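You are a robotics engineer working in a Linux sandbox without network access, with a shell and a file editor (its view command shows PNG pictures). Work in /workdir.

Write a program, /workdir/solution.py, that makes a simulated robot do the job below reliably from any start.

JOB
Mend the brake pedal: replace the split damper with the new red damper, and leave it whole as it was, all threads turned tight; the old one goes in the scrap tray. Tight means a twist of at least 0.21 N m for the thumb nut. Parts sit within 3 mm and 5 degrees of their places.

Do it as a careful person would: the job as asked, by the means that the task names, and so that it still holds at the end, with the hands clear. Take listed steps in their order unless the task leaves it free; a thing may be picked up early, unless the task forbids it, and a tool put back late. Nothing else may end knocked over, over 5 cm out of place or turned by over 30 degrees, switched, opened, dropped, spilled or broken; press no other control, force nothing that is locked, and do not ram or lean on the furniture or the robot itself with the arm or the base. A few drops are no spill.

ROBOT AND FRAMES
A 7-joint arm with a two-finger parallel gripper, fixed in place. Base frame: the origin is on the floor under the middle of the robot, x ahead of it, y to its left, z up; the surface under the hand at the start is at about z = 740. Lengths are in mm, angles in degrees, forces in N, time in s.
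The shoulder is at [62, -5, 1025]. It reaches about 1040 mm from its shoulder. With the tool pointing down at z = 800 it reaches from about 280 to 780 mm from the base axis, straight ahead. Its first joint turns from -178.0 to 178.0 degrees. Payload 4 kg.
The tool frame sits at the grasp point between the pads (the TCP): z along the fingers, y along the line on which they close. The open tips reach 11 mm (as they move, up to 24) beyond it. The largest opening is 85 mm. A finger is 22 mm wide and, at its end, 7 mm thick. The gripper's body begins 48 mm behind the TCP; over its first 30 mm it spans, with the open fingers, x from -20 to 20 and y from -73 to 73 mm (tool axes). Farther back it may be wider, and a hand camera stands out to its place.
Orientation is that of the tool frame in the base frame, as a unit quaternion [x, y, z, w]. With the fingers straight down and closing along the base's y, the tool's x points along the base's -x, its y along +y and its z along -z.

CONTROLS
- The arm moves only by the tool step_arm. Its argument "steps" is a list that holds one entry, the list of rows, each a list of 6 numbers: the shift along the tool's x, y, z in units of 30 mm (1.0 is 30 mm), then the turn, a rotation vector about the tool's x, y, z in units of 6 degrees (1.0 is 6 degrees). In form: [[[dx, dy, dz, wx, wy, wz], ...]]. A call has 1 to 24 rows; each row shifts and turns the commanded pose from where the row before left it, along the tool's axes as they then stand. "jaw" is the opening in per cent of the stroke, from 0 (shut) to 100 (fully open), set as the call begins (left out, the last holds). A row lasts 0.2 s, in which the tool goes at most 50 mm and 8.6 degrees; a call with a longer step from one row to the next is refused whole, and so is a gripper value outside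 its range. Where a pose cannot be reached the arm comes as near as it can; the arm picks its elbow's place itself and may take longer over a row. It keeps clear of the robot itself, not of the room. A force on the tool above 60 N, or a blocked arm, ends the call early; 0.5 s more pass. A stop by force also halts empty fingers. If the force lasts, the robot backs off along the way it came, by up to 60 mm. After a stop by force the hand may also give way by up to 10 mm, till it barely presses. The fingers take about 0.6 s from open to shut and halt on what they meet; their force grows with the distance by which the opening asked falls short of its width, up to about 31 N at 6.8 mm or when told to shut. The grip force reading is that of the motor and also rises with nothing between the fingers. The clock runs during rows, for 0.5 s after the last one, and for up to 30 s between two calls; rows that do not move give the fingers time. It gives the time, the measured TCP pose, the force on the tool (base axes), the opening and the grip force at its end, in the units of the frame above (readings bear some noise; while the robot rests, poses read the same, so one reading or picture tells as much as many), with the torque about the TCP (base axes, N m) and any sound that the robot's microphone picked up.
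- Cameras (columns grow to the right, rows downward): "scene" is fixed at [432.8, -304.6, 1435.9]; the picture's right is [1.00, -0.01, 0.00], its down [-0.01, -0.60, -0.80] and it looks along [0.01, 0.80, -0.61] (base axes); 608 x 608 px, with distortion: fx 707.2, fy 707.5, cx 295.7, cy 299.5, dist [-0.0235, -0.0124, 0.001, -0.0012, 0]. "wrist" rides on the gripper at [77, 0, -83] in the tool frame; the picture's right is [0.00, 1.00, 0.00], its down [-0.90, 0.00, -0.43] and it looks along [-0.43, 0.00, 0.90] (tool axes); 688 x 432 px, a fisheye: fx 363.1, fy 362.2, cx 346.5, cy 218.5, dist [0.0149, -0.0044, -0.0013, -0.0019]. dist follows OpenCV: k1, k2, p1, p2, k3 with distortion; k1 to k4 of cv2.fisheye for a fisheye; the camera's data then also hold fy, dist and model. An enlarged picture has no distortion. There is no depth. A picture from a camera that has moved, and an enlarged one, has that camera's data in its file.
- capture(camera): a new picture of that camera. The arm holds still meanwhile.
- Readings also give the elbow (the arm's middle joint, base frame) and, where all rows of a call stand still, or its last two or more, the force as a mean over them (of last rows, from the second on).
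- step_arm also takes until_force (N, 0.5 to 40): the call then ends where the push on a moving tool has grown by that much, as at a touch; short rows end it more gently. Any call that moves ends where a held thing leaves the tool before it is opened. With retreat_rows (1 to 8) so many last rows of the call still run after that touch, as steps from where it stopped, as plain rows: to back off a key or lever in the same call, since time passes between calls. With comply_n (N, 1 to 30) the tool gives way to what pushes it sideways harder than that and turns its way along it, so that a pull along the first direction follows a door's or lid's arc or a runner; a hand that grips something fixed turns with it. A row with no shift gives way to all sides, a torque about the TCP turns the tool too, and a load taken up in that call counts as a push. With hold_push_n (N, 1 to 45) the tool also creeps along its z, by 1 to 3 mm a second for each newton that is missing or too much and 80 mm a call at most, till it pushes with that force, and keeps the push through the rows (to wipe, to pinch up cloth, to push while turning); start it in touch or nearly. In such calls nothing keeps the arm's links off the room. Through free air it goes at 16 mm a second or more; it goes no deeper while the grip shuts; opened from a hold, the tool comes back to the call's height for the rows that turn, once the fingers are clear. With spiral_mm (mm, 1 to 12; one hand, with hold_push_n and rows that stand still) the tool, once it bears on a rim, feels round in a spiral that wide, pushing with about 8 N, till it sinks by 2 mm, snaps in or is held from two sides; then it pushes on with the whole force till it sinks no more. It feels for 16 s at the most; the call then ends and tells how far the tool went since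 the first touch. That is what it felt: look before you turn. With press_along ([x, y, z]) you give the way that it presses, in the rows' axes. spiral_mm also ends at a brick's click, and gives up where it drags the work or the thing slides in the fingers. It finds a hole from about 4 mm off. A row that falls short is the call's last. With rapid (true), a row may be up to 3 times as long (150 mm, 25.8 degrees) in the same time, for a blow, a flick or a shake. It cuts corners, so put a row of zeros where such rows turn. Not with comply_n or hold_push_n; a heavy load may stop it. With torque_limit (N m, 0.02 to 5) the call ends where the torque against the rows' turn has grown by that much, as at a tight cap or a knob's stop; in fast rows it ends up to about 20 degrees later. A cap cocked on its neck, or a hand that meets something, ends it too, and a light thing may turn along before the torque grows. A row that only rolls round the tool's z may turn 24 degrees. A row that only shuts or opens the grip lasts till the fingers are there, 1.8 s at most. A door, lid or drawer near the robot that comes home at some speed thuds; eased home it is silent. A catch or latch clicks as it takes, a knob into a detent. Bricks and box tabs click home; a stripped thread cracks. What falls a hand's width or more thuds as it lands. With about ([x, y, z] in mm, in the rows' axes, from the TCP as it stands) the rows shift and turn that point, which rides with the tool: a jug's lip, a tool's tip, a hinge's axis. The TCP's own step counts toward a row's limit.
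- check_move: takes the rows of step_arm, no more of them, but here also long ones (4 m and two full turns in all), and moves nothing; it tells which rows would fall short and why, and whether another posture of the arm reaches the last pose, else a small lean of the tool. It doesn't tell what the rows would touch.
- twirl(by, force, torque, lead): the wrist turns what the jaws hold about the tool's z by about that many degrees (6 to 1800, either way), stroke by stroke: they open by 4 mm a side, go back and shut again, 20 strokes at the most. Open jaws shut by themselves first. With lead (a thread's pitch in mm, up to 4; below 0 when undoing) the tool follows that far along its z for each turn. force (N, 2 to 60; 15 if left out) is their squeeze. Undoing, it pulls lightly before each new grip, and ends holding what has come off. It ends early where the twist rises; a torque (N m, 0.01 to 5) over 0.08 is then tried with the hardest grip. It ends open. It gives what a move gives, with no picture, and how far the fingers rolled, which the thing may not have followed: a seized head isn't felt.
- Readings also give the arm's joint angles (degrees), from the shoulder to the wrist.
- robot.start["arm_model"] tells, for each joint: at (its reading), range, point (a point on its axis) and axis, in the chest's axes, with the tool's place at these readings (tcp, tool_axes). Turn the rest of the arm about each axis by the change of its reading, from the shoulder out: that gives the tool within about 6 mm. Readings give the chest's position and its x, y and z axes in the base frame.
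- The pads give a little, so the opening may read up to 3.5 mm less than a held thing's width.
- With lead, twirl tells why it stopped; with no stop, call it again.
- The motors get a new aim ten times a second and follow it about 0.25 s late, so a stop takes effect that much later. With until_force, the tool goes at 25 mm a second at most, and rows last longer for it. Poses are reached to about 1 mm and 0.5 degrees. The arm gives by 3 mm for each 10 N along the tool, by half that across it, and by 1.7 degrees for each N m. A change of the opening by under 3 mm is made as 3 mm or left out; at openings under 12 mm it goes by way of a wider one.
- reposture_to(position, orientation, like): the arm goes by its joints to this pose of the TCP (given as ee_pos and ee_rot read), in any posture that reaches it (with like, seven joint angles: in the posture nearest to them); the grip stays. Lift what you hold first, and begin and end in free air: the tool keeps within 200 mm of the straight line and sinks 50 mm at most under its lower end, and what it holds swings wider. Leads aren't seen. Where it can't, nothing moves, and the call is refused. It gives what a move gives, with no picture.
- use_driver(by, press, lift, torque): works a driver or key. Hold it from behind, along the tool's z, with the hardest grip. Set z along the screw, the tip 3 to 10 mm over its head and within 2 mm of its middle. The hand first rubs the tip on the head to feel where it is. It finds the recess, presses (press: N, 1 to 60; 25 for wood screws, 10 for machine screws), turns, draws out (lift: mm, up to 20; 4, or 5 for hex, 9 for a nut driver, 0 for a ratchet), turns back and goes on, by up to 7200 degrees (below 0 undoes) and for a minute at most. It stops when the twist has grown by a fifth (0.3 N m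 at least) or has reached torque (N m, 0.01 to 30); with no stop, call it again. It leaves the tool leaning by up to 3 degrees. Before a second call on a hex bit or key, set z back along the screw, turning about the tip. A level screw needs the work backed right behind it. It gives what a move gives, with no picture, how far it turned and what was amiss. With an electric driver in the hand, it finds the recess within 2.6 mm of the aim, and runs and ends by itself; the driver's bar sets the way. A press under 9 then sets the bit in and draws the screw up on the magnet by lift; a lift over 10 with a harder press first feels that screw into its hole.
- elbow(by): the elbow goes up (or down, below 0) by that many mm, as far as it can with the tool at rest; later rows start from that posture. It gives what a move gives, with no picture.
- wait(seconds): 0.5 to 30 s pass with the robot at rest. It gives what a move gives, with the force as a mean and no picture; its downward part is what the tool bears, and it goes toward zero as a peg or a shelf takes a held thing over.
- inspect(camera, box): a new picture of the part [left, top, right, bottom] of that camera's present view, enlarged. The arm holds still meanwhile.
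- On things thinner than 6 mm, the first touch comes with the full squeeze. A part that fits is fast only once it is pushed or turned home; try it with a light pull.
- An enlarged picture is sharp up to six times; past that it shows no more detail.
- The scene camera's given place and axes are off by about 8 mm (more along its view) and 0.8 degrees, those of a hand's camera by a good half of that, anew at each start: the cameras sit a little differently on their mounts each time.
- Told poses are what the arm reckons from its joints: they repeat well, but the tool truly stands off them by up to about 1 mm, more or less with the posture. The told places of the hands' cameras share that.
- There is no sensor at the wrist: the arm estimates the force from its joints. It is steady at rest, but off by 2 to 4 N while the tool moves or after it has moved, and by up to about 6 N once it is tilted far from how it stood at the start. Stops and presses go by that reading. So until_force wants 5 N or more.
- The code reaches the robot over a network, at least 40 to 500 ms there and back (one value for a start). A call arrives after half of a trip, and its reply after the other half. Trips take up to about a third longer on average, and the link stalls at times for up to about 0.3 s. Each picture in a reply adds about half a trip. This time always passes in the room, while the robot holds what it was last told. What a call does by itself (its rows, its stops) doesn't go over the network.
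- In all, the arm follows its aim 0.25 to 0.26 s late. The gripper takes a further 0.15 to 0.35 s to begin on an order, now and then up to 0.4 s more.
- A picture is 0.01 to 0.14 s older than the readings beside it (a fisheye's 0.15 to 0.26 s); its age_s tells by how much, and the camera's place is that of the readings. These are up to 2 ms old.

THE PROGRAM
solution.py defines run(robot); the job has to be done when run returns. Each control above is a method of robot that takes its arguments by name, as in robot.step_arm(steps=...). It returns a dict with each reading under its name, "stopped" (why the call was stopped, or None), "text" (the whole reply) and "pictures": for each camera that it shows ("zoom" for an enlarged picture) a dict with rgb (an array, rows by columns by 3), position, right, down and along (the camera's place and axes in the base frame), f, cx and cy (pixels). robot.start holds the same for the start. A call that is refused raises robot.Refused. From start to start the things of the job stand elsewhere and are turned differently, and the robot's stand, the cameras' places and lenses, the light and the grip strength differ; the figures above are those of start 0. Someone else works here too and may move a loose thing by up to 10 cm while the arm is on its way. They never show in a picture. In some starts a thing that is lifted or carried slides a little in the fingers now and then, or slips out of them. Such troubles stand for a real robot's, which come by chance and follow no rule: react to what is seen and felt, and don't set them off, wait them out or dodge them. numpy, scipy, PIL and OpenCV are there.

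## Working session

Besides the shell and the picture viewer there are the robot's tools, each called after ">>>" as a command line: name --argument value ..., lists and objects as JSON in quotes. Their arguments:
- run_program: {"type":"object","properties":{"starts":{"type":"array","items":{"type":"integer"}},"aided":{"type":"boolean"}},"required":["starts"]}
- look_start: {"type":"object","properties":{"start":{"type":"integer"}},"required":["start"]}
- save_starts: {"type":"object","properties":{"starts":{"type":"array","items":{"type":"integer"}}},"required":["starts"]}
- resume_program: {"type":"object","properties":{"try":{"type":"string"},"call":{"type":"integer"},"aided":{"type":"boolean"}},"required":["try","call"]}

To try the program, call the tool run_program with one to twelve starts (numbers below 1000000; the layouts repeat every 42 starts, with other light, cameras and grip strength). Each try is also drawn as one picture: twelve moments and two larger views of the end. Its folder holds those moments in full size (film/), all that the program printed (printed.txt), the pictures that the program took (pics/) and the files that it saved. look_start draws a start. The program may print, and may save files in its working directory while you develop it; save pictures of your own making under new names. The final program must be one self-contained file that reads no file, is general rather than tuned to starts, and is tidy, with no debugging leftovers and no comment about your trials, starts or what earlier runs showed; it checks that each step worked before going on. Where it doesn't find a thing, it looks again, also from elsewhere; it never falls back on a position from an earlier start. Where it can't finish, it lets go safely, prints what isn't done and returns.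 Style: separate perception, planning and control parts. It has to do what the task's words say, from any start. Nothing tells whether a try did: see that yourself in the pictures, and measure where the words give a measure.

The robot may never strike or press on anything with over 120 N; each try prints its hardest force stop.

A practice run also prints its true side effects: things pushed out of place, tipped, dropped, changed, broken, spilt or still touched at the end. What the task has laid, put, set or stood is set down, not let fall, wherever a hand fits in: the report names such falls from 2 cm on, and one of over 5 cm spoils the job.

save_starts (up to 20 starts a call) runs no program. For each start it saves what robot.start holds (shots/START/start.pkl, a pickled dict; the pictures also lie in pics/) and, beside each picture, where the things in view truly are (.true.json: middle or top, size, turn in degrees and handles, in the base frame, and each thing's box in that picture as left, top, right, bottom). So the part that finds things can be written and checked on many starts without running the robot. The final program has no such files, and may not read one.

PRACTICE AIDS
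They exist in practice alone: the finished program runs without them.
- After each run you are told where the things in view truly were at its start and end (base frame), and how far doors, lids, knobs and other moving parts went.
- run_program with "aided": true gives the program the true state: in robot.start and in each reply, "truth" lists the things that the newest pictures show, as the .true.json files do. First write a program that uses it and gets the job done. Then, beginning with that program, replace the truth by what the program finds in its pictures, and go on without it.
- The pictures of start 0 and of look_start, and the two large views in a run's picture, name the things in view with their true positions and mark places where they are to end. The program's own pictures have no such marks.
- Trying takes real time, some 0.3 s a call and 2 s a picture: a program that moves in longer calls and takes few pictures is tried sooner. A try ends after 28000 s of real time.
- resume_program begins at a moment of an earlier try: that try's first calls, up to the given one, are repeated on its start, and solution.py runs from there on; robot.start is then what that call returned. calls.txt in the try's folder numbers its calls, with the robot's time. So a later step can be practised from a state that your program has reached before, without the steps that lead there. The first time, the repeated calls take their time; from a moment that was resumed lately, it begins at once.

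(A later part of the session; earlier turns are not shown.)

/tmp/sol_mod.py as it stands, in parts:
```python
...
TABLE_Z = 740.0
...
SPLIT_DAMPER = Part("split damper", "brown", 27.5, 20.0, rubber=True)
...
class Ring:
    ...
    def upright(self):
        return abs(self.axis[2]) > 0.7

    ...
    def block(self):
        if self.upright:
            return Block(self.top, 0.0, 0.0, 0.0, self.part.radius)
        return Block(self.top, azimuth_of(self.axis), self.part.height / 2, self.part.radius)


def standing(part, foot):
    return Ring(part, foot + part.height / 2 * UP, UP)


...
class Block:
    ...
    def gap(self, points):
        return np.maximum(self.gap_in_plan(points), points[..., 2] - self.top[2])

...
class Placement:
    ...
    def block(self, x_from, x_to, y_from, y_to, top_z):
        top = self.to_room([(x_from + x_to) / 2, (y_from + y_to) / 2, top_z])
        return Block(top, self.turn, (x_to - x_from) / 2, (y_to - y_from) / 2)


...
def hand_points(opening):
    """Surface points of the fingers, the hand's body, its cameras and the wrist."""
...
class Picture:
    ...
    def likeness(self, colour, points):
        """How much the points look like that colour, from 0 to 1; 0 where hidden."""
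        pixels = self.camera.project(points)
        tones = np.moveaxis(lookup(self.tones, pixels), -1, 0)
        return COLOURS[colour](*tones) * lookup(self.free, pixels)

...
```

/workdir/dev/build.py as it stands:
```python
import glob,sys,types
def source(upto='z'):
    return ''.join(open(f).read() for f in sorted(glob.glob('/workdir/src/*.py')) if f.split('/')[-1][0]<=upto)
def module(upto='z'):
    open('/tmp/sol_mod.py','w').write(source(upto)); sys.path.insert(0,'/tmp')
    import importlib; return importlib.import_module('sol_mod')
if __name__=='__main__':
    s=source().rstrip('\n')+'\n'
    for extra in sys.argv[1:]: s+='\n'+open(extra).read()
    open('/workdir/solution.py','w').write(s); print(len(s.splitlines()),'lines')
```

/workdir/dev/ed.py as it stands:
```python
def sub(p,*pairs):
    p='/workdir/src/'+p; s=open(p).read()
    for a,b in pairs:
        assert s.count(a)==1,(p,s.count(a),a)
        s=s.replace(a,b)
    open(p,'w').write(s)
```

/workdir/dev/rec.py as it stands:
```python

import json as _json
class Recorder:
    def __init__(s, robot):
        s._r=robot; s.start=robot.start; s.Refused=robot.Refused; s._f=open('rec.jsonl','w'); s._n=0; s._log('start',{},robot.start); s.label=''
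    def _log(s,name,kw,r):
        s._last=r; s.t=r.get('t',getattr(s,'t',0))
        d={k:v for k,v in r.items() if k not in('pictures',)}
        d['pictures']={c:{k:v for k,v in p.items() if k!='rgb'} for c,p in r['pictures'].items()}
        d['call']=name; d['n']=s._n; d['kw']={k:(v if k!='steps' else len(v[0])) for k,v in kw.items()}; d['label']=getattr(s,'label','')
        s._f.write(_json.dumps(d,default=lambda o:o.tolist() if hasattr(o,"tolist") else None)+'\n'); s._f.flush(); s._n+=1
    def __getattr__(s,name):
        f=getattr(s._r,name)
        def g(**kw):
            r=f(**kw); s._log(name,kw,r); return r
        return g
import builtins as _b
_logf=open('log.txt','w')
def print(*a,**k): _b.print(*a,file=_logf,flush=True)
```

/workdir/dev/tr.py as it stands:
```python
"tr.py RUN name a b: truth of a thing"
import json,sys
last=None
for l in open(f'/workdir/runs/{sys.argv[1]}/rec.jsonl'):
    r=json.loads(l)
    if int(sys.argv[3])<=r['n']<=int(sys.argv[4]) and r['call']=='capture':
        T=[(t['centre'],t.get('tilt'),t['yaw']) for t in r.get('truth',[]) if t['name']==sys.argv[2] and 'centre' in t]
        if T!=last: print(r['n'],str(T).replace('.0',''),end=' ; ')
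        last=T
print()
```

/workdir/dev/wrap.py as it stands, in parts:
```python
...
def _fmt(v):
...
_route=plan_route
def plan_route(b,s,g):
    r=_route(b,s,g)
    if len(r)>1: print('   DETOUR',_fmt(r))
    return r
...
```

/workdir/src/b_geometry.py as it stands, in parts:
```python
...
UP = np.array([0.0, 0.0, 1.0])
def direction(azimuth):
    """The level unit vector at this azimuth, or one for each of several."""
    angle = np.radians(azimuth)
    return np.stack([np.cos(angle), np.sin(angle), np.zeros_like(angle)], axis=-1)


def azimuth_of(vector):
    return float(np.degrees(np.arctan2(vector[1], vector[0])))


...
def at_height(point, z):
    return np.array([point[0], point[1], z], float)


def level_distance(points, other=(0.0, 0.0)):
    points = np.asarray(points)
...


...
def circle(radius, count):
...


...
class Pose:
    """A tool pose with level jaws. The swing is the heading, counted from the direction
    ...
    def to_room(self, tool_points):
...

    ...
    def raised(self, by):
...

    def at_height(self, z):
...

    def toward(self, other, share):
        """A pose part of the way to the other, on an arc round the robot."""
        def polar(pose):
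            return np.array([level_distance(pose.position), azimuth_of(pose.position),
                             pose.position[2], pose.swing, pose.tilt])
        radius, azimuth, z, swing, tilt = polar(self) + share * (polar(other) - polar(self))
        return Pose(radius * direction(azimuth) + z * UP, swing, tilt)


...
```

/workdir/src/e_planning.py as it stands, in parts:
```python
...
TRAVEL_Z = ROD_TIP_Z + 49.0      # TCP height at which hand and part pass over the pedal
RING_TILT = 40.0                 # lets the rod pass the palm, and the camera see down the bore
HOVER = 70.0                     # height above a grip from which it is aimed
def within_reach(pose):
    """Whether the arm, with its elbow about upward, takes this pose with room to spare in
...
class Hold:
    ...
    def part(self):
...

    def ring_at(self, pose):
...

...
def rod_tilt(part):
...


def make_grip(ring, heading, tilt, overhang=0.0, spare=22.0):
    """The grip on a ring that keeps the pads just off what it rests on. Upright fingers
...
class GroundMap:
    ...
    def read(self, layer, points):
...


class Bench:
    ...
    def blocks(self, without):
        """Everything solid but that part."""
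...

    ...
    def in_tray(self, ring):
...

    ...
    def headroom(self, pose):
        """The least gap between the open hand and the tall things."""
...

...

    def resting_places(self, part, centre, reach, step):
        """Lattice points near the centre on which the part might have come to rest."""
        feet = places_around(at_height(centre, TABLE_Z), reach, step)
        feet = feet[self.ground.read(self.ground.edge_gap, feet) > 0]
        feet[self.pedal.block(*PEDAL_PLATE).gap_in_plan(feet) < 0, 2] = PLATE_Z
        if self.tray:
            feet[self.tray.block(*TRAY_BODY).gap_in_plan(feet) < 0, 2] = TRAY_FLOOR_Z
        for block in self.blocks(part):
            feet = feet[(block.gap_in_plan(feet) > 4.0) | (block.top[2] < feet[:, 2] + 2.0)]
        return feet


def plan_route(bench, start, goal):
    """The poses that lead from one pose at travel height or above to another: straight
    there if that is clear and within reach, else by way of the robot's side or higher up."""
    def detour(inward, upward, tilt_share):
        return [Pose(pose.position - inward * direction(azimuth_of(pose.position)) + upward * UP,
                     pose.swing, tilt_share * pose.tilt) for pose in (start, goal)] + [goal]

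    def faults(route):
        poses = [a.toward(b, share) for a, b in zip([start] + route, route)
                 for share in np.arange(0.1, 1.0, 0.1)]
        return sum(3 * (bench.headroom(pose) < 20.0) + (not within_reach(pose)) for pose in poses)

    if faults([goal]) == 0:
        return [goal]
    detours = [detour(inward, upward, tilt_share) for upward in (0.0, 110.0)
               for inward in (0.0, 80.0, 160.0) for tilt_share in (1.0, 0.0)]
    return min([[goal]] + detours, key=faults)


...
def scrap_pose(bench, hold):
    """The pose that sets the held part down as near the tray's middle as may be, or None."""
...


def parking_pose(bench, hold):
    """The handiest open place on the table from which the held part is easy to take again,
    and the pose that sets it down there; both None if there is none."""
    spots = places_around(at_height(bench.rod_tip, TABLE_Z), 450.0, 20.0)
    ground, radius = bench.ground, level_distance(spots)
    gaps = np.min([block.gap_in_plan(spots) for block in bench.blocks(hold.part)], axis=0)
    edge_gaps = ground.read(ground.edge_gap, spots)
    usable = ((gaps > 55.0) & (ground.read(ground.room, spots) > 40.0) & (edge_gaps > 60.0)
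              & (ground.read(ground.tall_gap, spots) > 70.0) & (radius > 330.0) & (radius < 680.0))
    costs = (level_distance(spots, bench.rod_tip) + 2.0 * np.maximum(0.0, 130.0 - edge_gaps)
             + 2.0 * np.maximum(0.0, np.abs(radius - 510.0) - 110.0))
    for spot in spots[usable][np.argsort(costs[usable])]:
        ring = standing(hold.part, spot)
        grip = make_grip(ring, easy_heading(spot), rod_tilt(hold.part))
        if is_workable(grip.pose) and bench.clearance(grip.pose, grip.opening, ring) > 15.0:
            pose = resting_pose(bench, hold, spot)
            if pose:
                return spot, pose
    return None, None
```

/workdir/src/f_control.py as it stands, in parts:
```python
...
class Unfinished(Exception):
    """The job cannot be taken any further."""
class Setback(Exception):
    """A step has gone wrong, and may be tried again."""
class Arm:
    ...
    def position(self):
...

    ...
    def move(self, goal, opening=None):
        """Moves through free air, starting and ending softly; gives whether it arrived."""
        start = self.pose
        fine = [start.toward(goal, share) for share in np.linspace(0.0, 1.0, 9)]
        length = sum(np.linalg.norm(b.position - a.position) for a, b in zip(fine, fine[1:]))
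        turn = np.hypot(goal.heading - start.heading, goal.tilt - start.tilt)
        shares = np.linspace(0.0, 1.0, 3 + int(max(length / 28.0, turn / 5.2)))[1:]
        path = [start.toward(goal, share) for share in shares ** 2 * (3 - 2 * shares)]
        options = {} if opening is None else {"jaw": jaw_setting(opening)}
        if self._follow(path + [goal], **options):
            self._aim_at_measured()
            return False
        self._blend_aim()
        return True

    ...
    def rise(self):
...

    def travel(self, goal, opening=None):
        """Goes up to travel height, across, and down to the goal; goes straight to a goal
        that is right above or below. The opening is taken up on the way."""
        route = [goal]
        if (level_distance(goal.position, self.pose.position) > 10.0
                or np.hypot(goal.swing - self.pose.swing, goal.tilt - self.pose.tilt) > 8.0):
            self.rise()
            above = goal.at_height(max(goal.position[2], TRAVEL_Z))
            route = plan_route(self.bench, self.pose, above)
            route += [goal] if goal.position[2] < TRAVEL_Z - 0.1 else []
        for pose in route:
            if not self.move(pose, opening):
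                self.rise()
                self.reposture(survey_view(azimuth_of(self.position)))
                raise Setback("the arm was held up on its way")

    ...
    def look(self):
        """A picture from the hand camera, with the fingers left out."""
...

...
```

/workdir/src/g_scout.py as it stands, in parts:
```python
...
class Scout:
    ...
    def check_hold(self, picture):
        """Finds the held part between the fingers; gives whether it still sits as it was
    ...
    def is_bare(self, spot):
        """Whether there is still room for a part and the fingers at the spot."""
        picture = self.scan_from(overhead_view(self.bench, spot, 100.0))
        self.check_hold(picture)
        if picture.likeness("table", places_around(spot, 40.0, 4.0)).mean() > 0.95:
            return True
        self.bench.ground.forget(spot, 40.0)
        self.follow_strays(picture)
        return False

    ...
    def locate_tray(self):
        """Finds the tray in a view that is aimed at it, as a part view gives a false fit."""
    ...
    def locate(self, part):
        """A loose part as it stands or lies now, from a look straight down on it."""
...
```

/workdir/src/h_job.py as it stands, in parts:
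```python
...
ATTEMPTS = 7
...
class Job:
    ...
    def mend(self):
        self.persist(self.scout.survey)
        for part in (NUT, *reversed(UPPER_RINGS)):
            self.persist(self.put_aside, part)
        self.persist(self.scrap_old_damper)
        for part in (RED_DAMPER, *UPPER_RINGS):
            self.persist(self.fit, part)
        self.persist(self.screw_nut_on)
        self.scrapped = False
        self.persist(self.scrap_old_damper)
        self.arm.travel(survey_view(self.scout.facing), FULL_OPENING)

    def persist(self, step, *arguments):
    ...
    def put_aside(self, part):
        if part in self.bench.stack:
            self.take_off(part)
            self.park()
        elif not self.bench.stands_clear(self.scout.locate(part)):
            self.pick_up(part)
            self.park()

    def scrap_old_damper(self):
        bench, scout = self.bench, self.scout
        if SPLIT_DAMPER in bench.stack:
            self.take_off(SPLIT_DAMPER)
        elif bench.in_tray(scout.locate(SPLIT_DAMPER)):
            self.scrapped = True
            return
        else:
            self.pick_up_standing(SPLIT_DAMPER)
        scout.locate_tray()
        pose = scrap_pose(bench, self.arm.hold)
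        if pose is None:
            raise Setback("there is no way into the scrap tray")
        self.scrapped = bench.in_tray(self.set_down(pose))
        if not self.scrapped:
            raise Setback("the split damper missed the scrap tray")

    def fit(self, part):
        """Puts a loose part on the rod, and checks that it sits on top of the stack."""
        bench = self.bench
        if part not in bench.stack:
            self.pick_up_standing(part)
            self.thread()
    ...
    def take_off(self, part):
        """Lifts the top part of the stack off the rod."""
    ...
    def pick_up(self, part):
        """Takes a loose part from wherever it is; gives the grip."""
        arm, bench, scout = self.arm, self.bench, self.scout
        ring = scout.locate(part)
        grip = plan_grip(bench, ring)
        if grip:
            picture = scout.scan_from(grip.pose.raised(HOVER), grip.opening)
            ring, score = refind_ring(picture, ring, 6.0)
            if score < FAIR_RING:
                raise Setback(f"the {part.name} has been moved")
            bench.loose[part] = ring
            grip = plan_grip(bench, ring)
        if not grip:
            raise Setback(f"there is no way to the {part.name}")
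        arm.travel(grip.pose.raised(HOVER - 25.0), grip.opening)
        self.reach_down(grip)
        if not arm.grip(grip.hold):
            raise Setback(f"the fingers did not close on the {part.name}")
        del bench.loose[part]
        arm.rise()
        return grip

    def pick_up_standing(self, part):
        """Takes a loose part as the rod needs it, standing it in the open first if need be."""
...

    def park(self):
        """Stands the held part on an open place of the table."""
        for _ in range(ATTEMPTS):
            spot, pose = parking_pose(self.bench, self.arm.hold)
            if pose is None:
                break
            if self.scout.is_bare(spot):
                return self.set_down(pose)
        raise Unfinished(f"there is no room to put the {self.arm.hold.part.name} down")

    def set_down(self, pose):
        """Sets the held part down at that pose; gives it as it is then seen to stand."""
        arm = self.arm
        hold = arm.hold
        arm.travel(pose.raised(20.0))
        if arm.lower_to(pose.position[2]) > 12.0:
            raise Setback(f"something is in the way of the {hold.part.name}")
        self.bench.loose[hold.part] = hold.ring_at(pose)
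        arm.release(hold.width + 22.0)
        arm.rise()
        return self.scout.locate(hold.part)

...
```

```bash
cd /workdir && python - <<'E'
import sys; sys.path.insert(0,'dev')
from ed import sub
sub('b_geometry.py',
('''    def toward(self, other, share):
''','''    def at_least(self, z):
        return self if self.position[2] > z - 1.0 else self.at_height(z)

    def toward(self, other, share):
'''))
sub('e_planning.py',
('''RING_TILT = 40.0 ''','''CARRY_Z = TABLE_Z + 85.0         # the same for the tray and the loose parts
RING_TILT = 40.0 '''),
('''    def resting_places(self, part, centre, reach, step):
''','''    def carrying_gap(self, pose, hold):
        """The least gap between the hand or the part in it and anything else."""
        points = np.concatenate([pose.to_room(hand_points(hold.width)),
                                 hold.ring_at(pose).foot + circle(hold.part.radius, 8)])
        return min(self.headroom(pose),
                   *(block.gap(points).min() for block in self.blocks(hold.part)))

    def resting_places(self, part, centre, reach, step):
'''),
('''def plan_route(bench, start, goal):
    """The poses that lead from one pose at travel height or above to another: straight
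    there if that is clear and within reach, else by way of the robot's side or higher up."""
    def detour(inward, upward, tilt_share):
        return [Pose(pose.position - inward * direction(azimuth_of(pose.position)) + upward * UP,
                     pose.swing, tilt_share * pose.tilt) for pose in (start, goal)] + [goal]

    def faults(route):
        poses = [a.toward(b, share) for a, b in zip([start] + route, route)
                 for share in np.arange(0.1, 1.0, 0.1)]
        return sum(3 * (bench.headroom(pose) < 20.0) + (not within_reach(pose)) for pose in poses)

    if faults([goal]) == 0:
        return [goal]
    detours = [detour(inward, upward, tilt_share) for upward in (0.0, 110.0)
               for inward in (0.0, 80.0, 160.0) for tilt_share in (1.0, 0.0)]
    return min([[goal]] + detours, key=faults)
''','''def poses_along(route, count):
    return [a.toward(b, share) for a, b in zip(route, route[1:])
            for share in np.linspace(0.0, 1.0, count)]


def low_route(bench, start, goal, hold):
    """A way that keeps the held part as near the table as the pedal allows, so that it
    cannot fall far; None if there is none."""
    first, last = start.at_least(CARRY_Z), goal.at_least(CARRY_Z)
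    low, high = sorted((first, last), key=lambda pose: pose.position[2])
    corners = [low.toward(high, share).at_least(high.position[2]) for share in (0.75, 0.5, 0.25)]
    for route in ([first, last], *([first, corner, last] for corner in corners)):
        if all(within_reach(pose) and bench.carrying_gap(pose, hold) > 15.0
               for pose in poses_along(route, 16)):
            return route
    return None


def high_route(bench, start, goal):
    """A way above the pedal: straight across if that is clear and within reach, else
    nearer to the robot, higher up or with the hand upright."""
    first, last = start.at_least(TRAVEL_Z), goal.at_least(TRAVEL_Z)

    def detour(inward, upward, tilt_share):
        return [Pose(pose.position - inward * direction(azimuth_of(pose.position)) + upward * UP,
                     pose.swing, tilt_share * pose.tilt) for pose in (first, last)]

    def faults(route):
        return sum(3 * (bench.headroom(pose) < 20.0) + (not within_reach(pose))
                   for pose in poses_along(route, 11)[1:-1])

    if faults([first, last]) == 0:
        return [first, last]
    detours = [[first, *detour(inward, upward, tilt_share), last] for upward in (0.0, 110.0)
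               for inward in (0.0, 80.0, 160.0) for tilt_share in (1.0, 0.0)]
    return min([[first, last], *detours], key=faults)


def plan_route(bench, start, goal, hold):
    """The poses that lead to the goal; straight there if it is right above or below."""
    if (level_distance(goal.position, start.position) < 10.0
            and np.hypot(goal.swing - start.swing, goal.tilt - start.tilt) < 8.0):
        return [goal]
    route = hold and low_route(bench, start, goal, hold) or high_route(bench, start, goal)
    return [pose for pose in route if pose not in (start, goal)] + [goal]
'''),
('''def parking_pose(bench, hold):
''','''def rod_hold(part):
    """How a part is held when it comes off the rod."""
    return make_grip(standing(part, np.zeros(3)), 0.0, rod_tilt(part)).hold


def parking_pose(bench, hold):
'''))
sub('f_control.py',
('''        shares = np.linspace(0.0, 1.0, 3 + int(max(length / 28.0, turn / 5.2)))[1:]
''','''        stride = 16.0 if self.hold else 28.0
        shares = np.linspace(0.0, 1.0, 3 + int(max(length / stride, turn / 5.2)))[1:]
'''),
('''        """Goes up to travel height, across, and down to the goal; goes straight to a goal
        that is right above or below. The opening is taken up on the way."""
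        route = [goal]
        if (level_distance(goal.position, self.pose.position) > 10.0
                or np.hypot(goal.swing - self.pose.swing, goal.tilt - self.pose.tilt) > 8.0):
            self.rise()
            above = goal.at_height(max(goal.position[2], TRAVEL_Z))
            route = plan_route(self.bench, self.pose, above)
            route += [goal] if goal.position[2] < TRAVEL_Z - 0.1 else []
        for pose in route:
            if not self.move(pose, opening):
''','''        """Goes to the goal by a clear way, taking up the opening once the hand is high."""
        for pose in plan_route(self.bench, self.pose, goal, self.hold):
            if not self.move(pose, opening if self.pose.position[2] > CARRY_Z else None):
'''))
sub('g_scout.py',
('''        self.check_hold(picture)
        if picture.likeness("table", places_around''','''        if picture.likeness("table", places_around'''))
sub('h_job.py',
('''            self.take_off(part)
            self.park()
''','''            pose = self.find_room(rod_hold(part))
            self.take_off(part)
            self.set_down(pose)
'''),
('''        if SPLIT_DAMPER in bench.stack:
            self.take_off(SPLIT_DAMPER)
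        elif bench.in_tray(scout.locate(SPLIT_DAMPER)):
            self.scrapped = True
            return
        else:
            self.pick_up_standing(SPLIT_DAMPER)
        scout.locate_tray()
        pose = scrap_pose(bench, self.arm.hold)
        if pose is None:
            raise Setback("there is no way into the scrap tray")
''','''        scout.locate_tray()
        self.scrapped = (SPLIT_DAMPER not in bench.stack
                         and bench.in_tray(scout.locate(SPLIT_DAMPER)))
        if self.scrapped:
            return
        if SPLIT_DAMPER in bench.stack:
            self.take_off(SPLIT_DAMPER)
        else:
            self.pick_up_standing(SPLIT_DAMPER)
        pose = scrap_pose(bench, self.arm.hold)
        if pose is None:
            raise Setback("there is no way into the scrap tray")
'''),
('''        self.scrapped = False
        self.persist(self.scrap_old_damper)
''','''        self.persist(self.scrap_old_damper)
'''),
('''        del bench.loose[part]
        arm.rise()
''','''        del bench.loose[part]
'''),
('''    def park(self):
        """Stands the held part on an open place of the table."""
        for _ in range(ATTEMPTS):
            spot, pose = parking_pose(self.bench, self.arm.hold)
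            if pose is None:
                break
            if self.scout.is_bare(spot):
                return self.set_down(pose)
        raise Unfinished(f"there is no room to put the {self.arm.hold.part.name} down")
''','''    def find_room(self, hold):
        """The pose that stands a part so held on an open place, just seen to be bare."""
        for _ in range(ATTEMPTS):
            spot, pose = parking_pose(self.bench, hold)
            if pose is None:
                break
            if self.scout.is_bare(spot):
                return pose
        raise Unfinished(f"there is no room to put the {hold.part.name} down")

    def park(self):
        self.set_down(self.find_room(self.arm.hold))
'''),
('''        arm.travel(pose.raised(20.0))
''','''        arm.travel(pose.raised(20.0))
        self.scout.check_hold(arm.look())
'''))
s=open('dev/wrap.py').read()
s=s.replace('''def plan_route(b,s,g):
    r=_route(b,s,g)
    if len(r)>1: print('   DETOUR',_fmt(r))''','''def plan_route(b,s,g,h):
    r=_route(b,s,g,h)
    if len(r)>3 or h: print('   ROUTE',_fmt(r))''').replace("'park',","'find_room',")
open('dev/wrap.py','w').write(s)
E
python dev/build.py dev/rec.py dev/wrap.py
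```

```text
1952 lines
```

```bash
cd /workdir && python - <<'E'
import sys; sys.path.insert(0,'dev')
from ed import sub
sub('f_control.py',
('''        """Goes to the goal by a clear way, taking up the opening once the hand is high."""
''','''        """Goes to the goal by a clear way; the opening is taken up meanwhile."""
'''),
('''opening if self.pose.position[2] > CARRY_Z else None):''','''opening):'''))
sub('h_job.py',
('''        scout.locate_tray()
        self.scrapped = (SPLIT_DAMPER not in bench.stack
                         and bench.in_tray(scout.locate(SPLIT_DAMPER)))
        if self.scrapped:
            return
        if SPLIT_DAMPER in bench.stack:
            self.take_off(SPLIT_DAMPER)
''','''        self.scrapped = False
        scout.locate_tray()
        if SPLIT_DAMPER in bench.stack:
            self.take_off(SPLIT_DAMPER)
        elif bench.in_tray(scout.locate(SPLIT_DAMPER)):
            self.scrapped = True
            return
'''))
E
python dev/build.py dev/rec.py dev/wrap.py
```

```text
1952 lines
```

>>> run_program --starts '[16,25]' --aided true

```text
start 16: the program ran to its end; ended at 1073 s after 382 calls; force stops 0; side effects: none; picture: runs/029_start16/film.png
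truly, at the start (base frame, mm): brake pedal middle [125.0, 544.0, 820.0], turned -3.0 degrees; red damper middle [405.0, 426.0, 750.0], turned -28.0 degrees; spacer middle [233.0, 539.0, 810.0], turned -3.0 degrees; yellow damper middle [233.0, 539.0, 825.0], turned -3.0 degrees; spacer middle [233.0, 539.0, 839.0], turned -3.0 degrees; coil spring middle [233.0, 539.0, 860.0], turned -3.0 degrees; brass collar middle [233.0, 539.0, 882.0], turned -3.0 degrees; thumb nut middle [233.0, 539.0, 895.0], turned -3.0 degrees; split damper middle [233.0, 539.0, 796.0], turned -3.0 degrees; scrap tray top [495.0, 297.0, 744.0], turned -45.0 degrees
truly, at the end (base frame, mm): brake pedal middle [126.0, 544.0, 820.0], turned -3.0 degrees; spacer middle [233.0, 539.0, 810.0], turned -9.0 degrees; spacer middle [234.0, 539.0, 839.0], turned -5.0 degrees; coil spring middle [234.0, 538.0, 860.0], turned -3.0 degrees; brass collar middle [234.0, 539.0, 882.0], turned -4.0 degrees; thumb nut middle [234.0, 539.0, 895.0], turned -26.0 degrees; split damper middle [494.0, 299.0, 754.0], turned -173.0 degrees; scrap tray top [495.0, 297.0, 744.0], turned -45.0 degrees; leaflet middle [515.0, 647.0, 873.0], turned -39.0 degrees
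The brake pedal is mended.

start 25: the program ran to its end; ended at 1229 s after 417 calls; force stops 0; side effects: none; picture: runs/029_start25/film.png
truly, at the start (base frame, mm): brake pedal middle [258.0, 468.0, 820.0], turned -26.0 degrees; red damper middle [350.0, 307.0, 753.0], turned 57.0 degrees; spacer middle [355.0, 421.0, 810.0], turned -26.0 degrees; yellow damper middle [355.0, 421.0, 825.0], turned -26.0 degrees; spacer middle [355.0, 421.0, 839.0], turned -26.0 degrees; coil spring middle [355.0, 421.0, 860.0], turned -26.0 degrees; brass collar middle [355.0, 421.0, 882.0], turned -26.0 degrees; thumb nut middle [355.0, 421.0, 895.0], turned -26.0 degrees; split damper middle [355.0, 421.0, 796.0], turned -26.0 degrees; scrap tray top [566.0, 368.0, 744.0], turned -45.0 degrees; scrap tray middle [566.0, 368.0, 752.0], turned -45.0 degrees
truly, at the end (base frame, mm): brake pedal middle [258.0, 468.0, 820.0], turned -26.0 degrees; red damper middle [356.0, 421.0, 796.0], turned -47.0 degrees; spacer middle [356.0, 421.0, 810.0], turned -27.0 degrees; yellow damper middle [356.0, 421.0, 825.0], turned -14.0 degrees; spacer middle [356.0, 421.0, 839.0], turned -29.0 degrees; coil spring middle [355.0, 421.0, 860.0], turned -28.0 degrees; brass collar middle [356.0, 420.0, 882.0], turned -28.0 degrees; thumb nut middle [355.0, 421.0, 895.0], turned -46.0 degrees; split damper middle [565.0, 367.0, 754.0], turned -76.0 degrees; scrap tray top [566.0, 368.0, 744.0], turned -45.0 degrees; scrap tray middle [566.0, 368.0, 752.0], turned -45.0 degrees
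Trying again: the upper spacer slipped out of the fingers.
Trying again: the fingers did not close on the yellow damper.
The brake pedal is mended.
```

View /workdir/runs/029_start16/film.png

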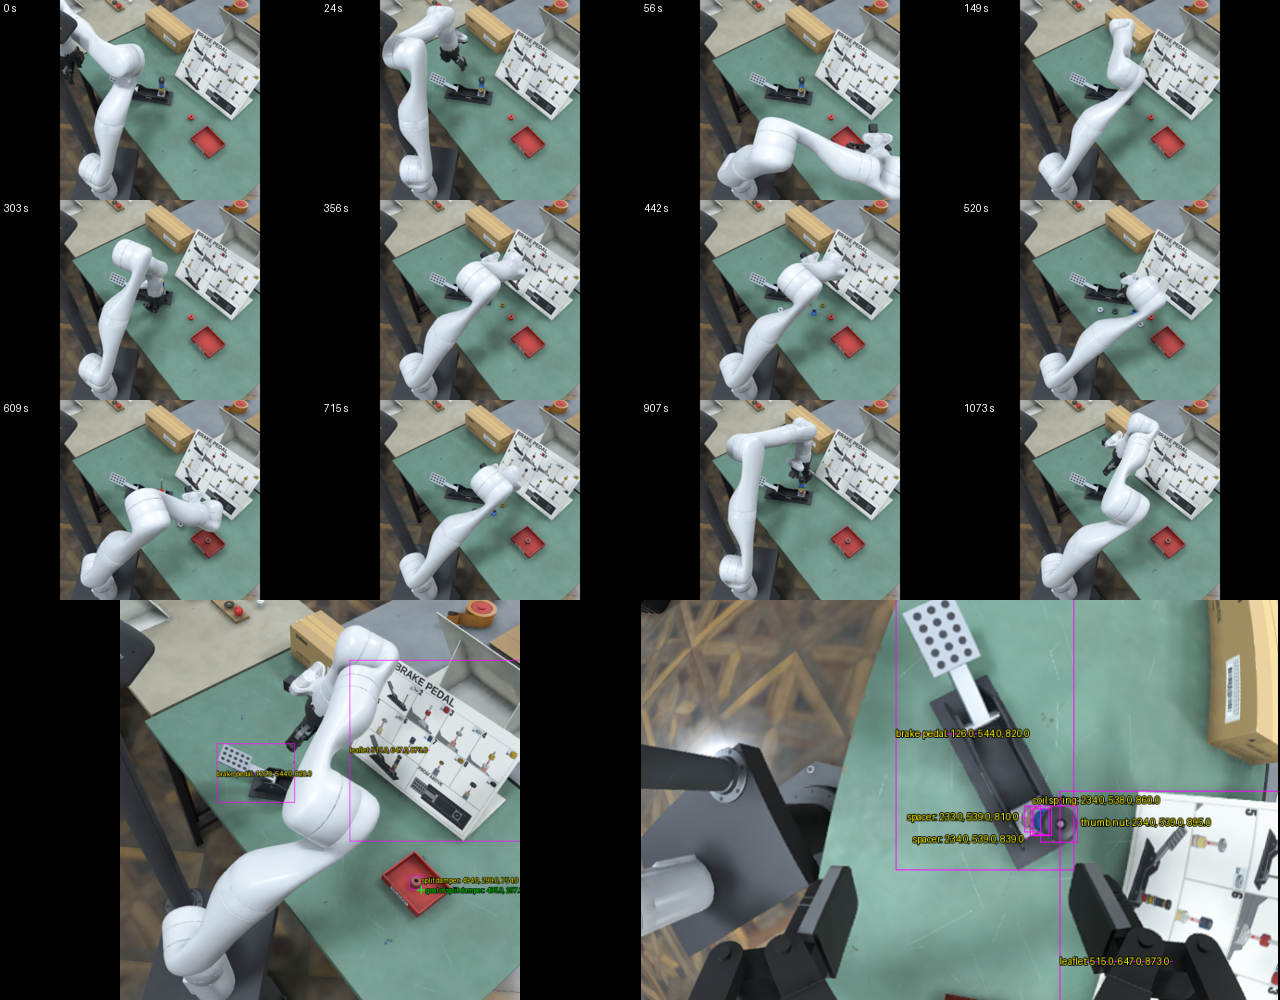

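```bash
cd /workdir && grep ROUTE runs/029_start16/log.txt | sed 's/\.[0-9]//g; s/P\[/[/g' | cut -c1-170 | head -30; python dev/tr.py 029_start16 "red damper" 300 999;  python dev/slips.py 029_
```

```text
   ROUTE ([213, 438, 950] sw70 t0, [213, 438, 785] sw70 t0)
   ROUTE ([269, 524, 950] sw65 t40, [357, 491, 825] sw65 t40, [357, 491, 786] sw65 t40)
   ROUTE ([262, 507, 950] sw65 t40, [318, 430, 825] sw65 t40, [318, 430, 789] sw65 t40)
   ROUTE ([211, 509, 950] sw68 t40, [140, 434, 825] sw76 t40, [140, 434, 786] sw76 t40)
   ROUTE ([249, 490, 950] sw68 t40, [259, 371, 825] sw77 t40, [259, 371, 787] sw77 t40)
   ROUTE ([274, 494, 950] sw65 t40, [356, 371, 825] sw66 t40, [356, 371, 786] sw66 t40)
   ROUTE ([239, 531, 950] sw65 t0, [485, 305, 950] sw-70 t0, [485, 305, 950] sw-70 t40, [485, 305, 791] sw-70 t40)
   ROUTE ([408, 416, 825] sw65 t40, [266, 501, 950] sw69 t40)
   ROUTE ([240, 531, 950] sw65 t40)
   ROUTE ([355, 372, 825] sw66 t40, [265, 502, 950] sw69 t40)
   ROUTE ([238, 532, 950] sw65 t40)
   ROUTE ([259, 371, 825] sw77 t40, [266, 501, 950] sw69 t40)
   ROUTE ([240, 530, 950] sw65 t40)
   ROUTE ([139, 434, 825] sw76 t40, [230, 488, 950] sw71 t40, [265, 502, 950] sw69 t40)
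   ROUTE ([238, 532, 950] sw65 t40)
   ROUTE ([317, 431, 825] sw65 t40, [266, 501, 950] sw69 t40)
   ROUTE ([239, 531, 950] sw65 t40)
   ROUTE ([357, 491, 825] sw65 t40, [265, 502, 950] sw69 t40)
   ROUTE ([239, 531, 950] sw65 t40)
   ROUTE ([212, 438, 825] sw70 t0, [259, 508, 950] sw68 t0)
   ROUTE ([233, 538, 950] sw64 t0)
310 [([234, 539, 796], 0, -10)] ; 
029_start25     upper spacer  set_down  from [458 493 786] at [458 494 774] row 13 of 17 went   11 
```

```bash
cd /workdir; python dev/build.py && cp solution.py dev/good_029_final.py; python dev/build.py dev/rec.py dev/wrap.py
```

```text
1882 lines
1952 lines
```

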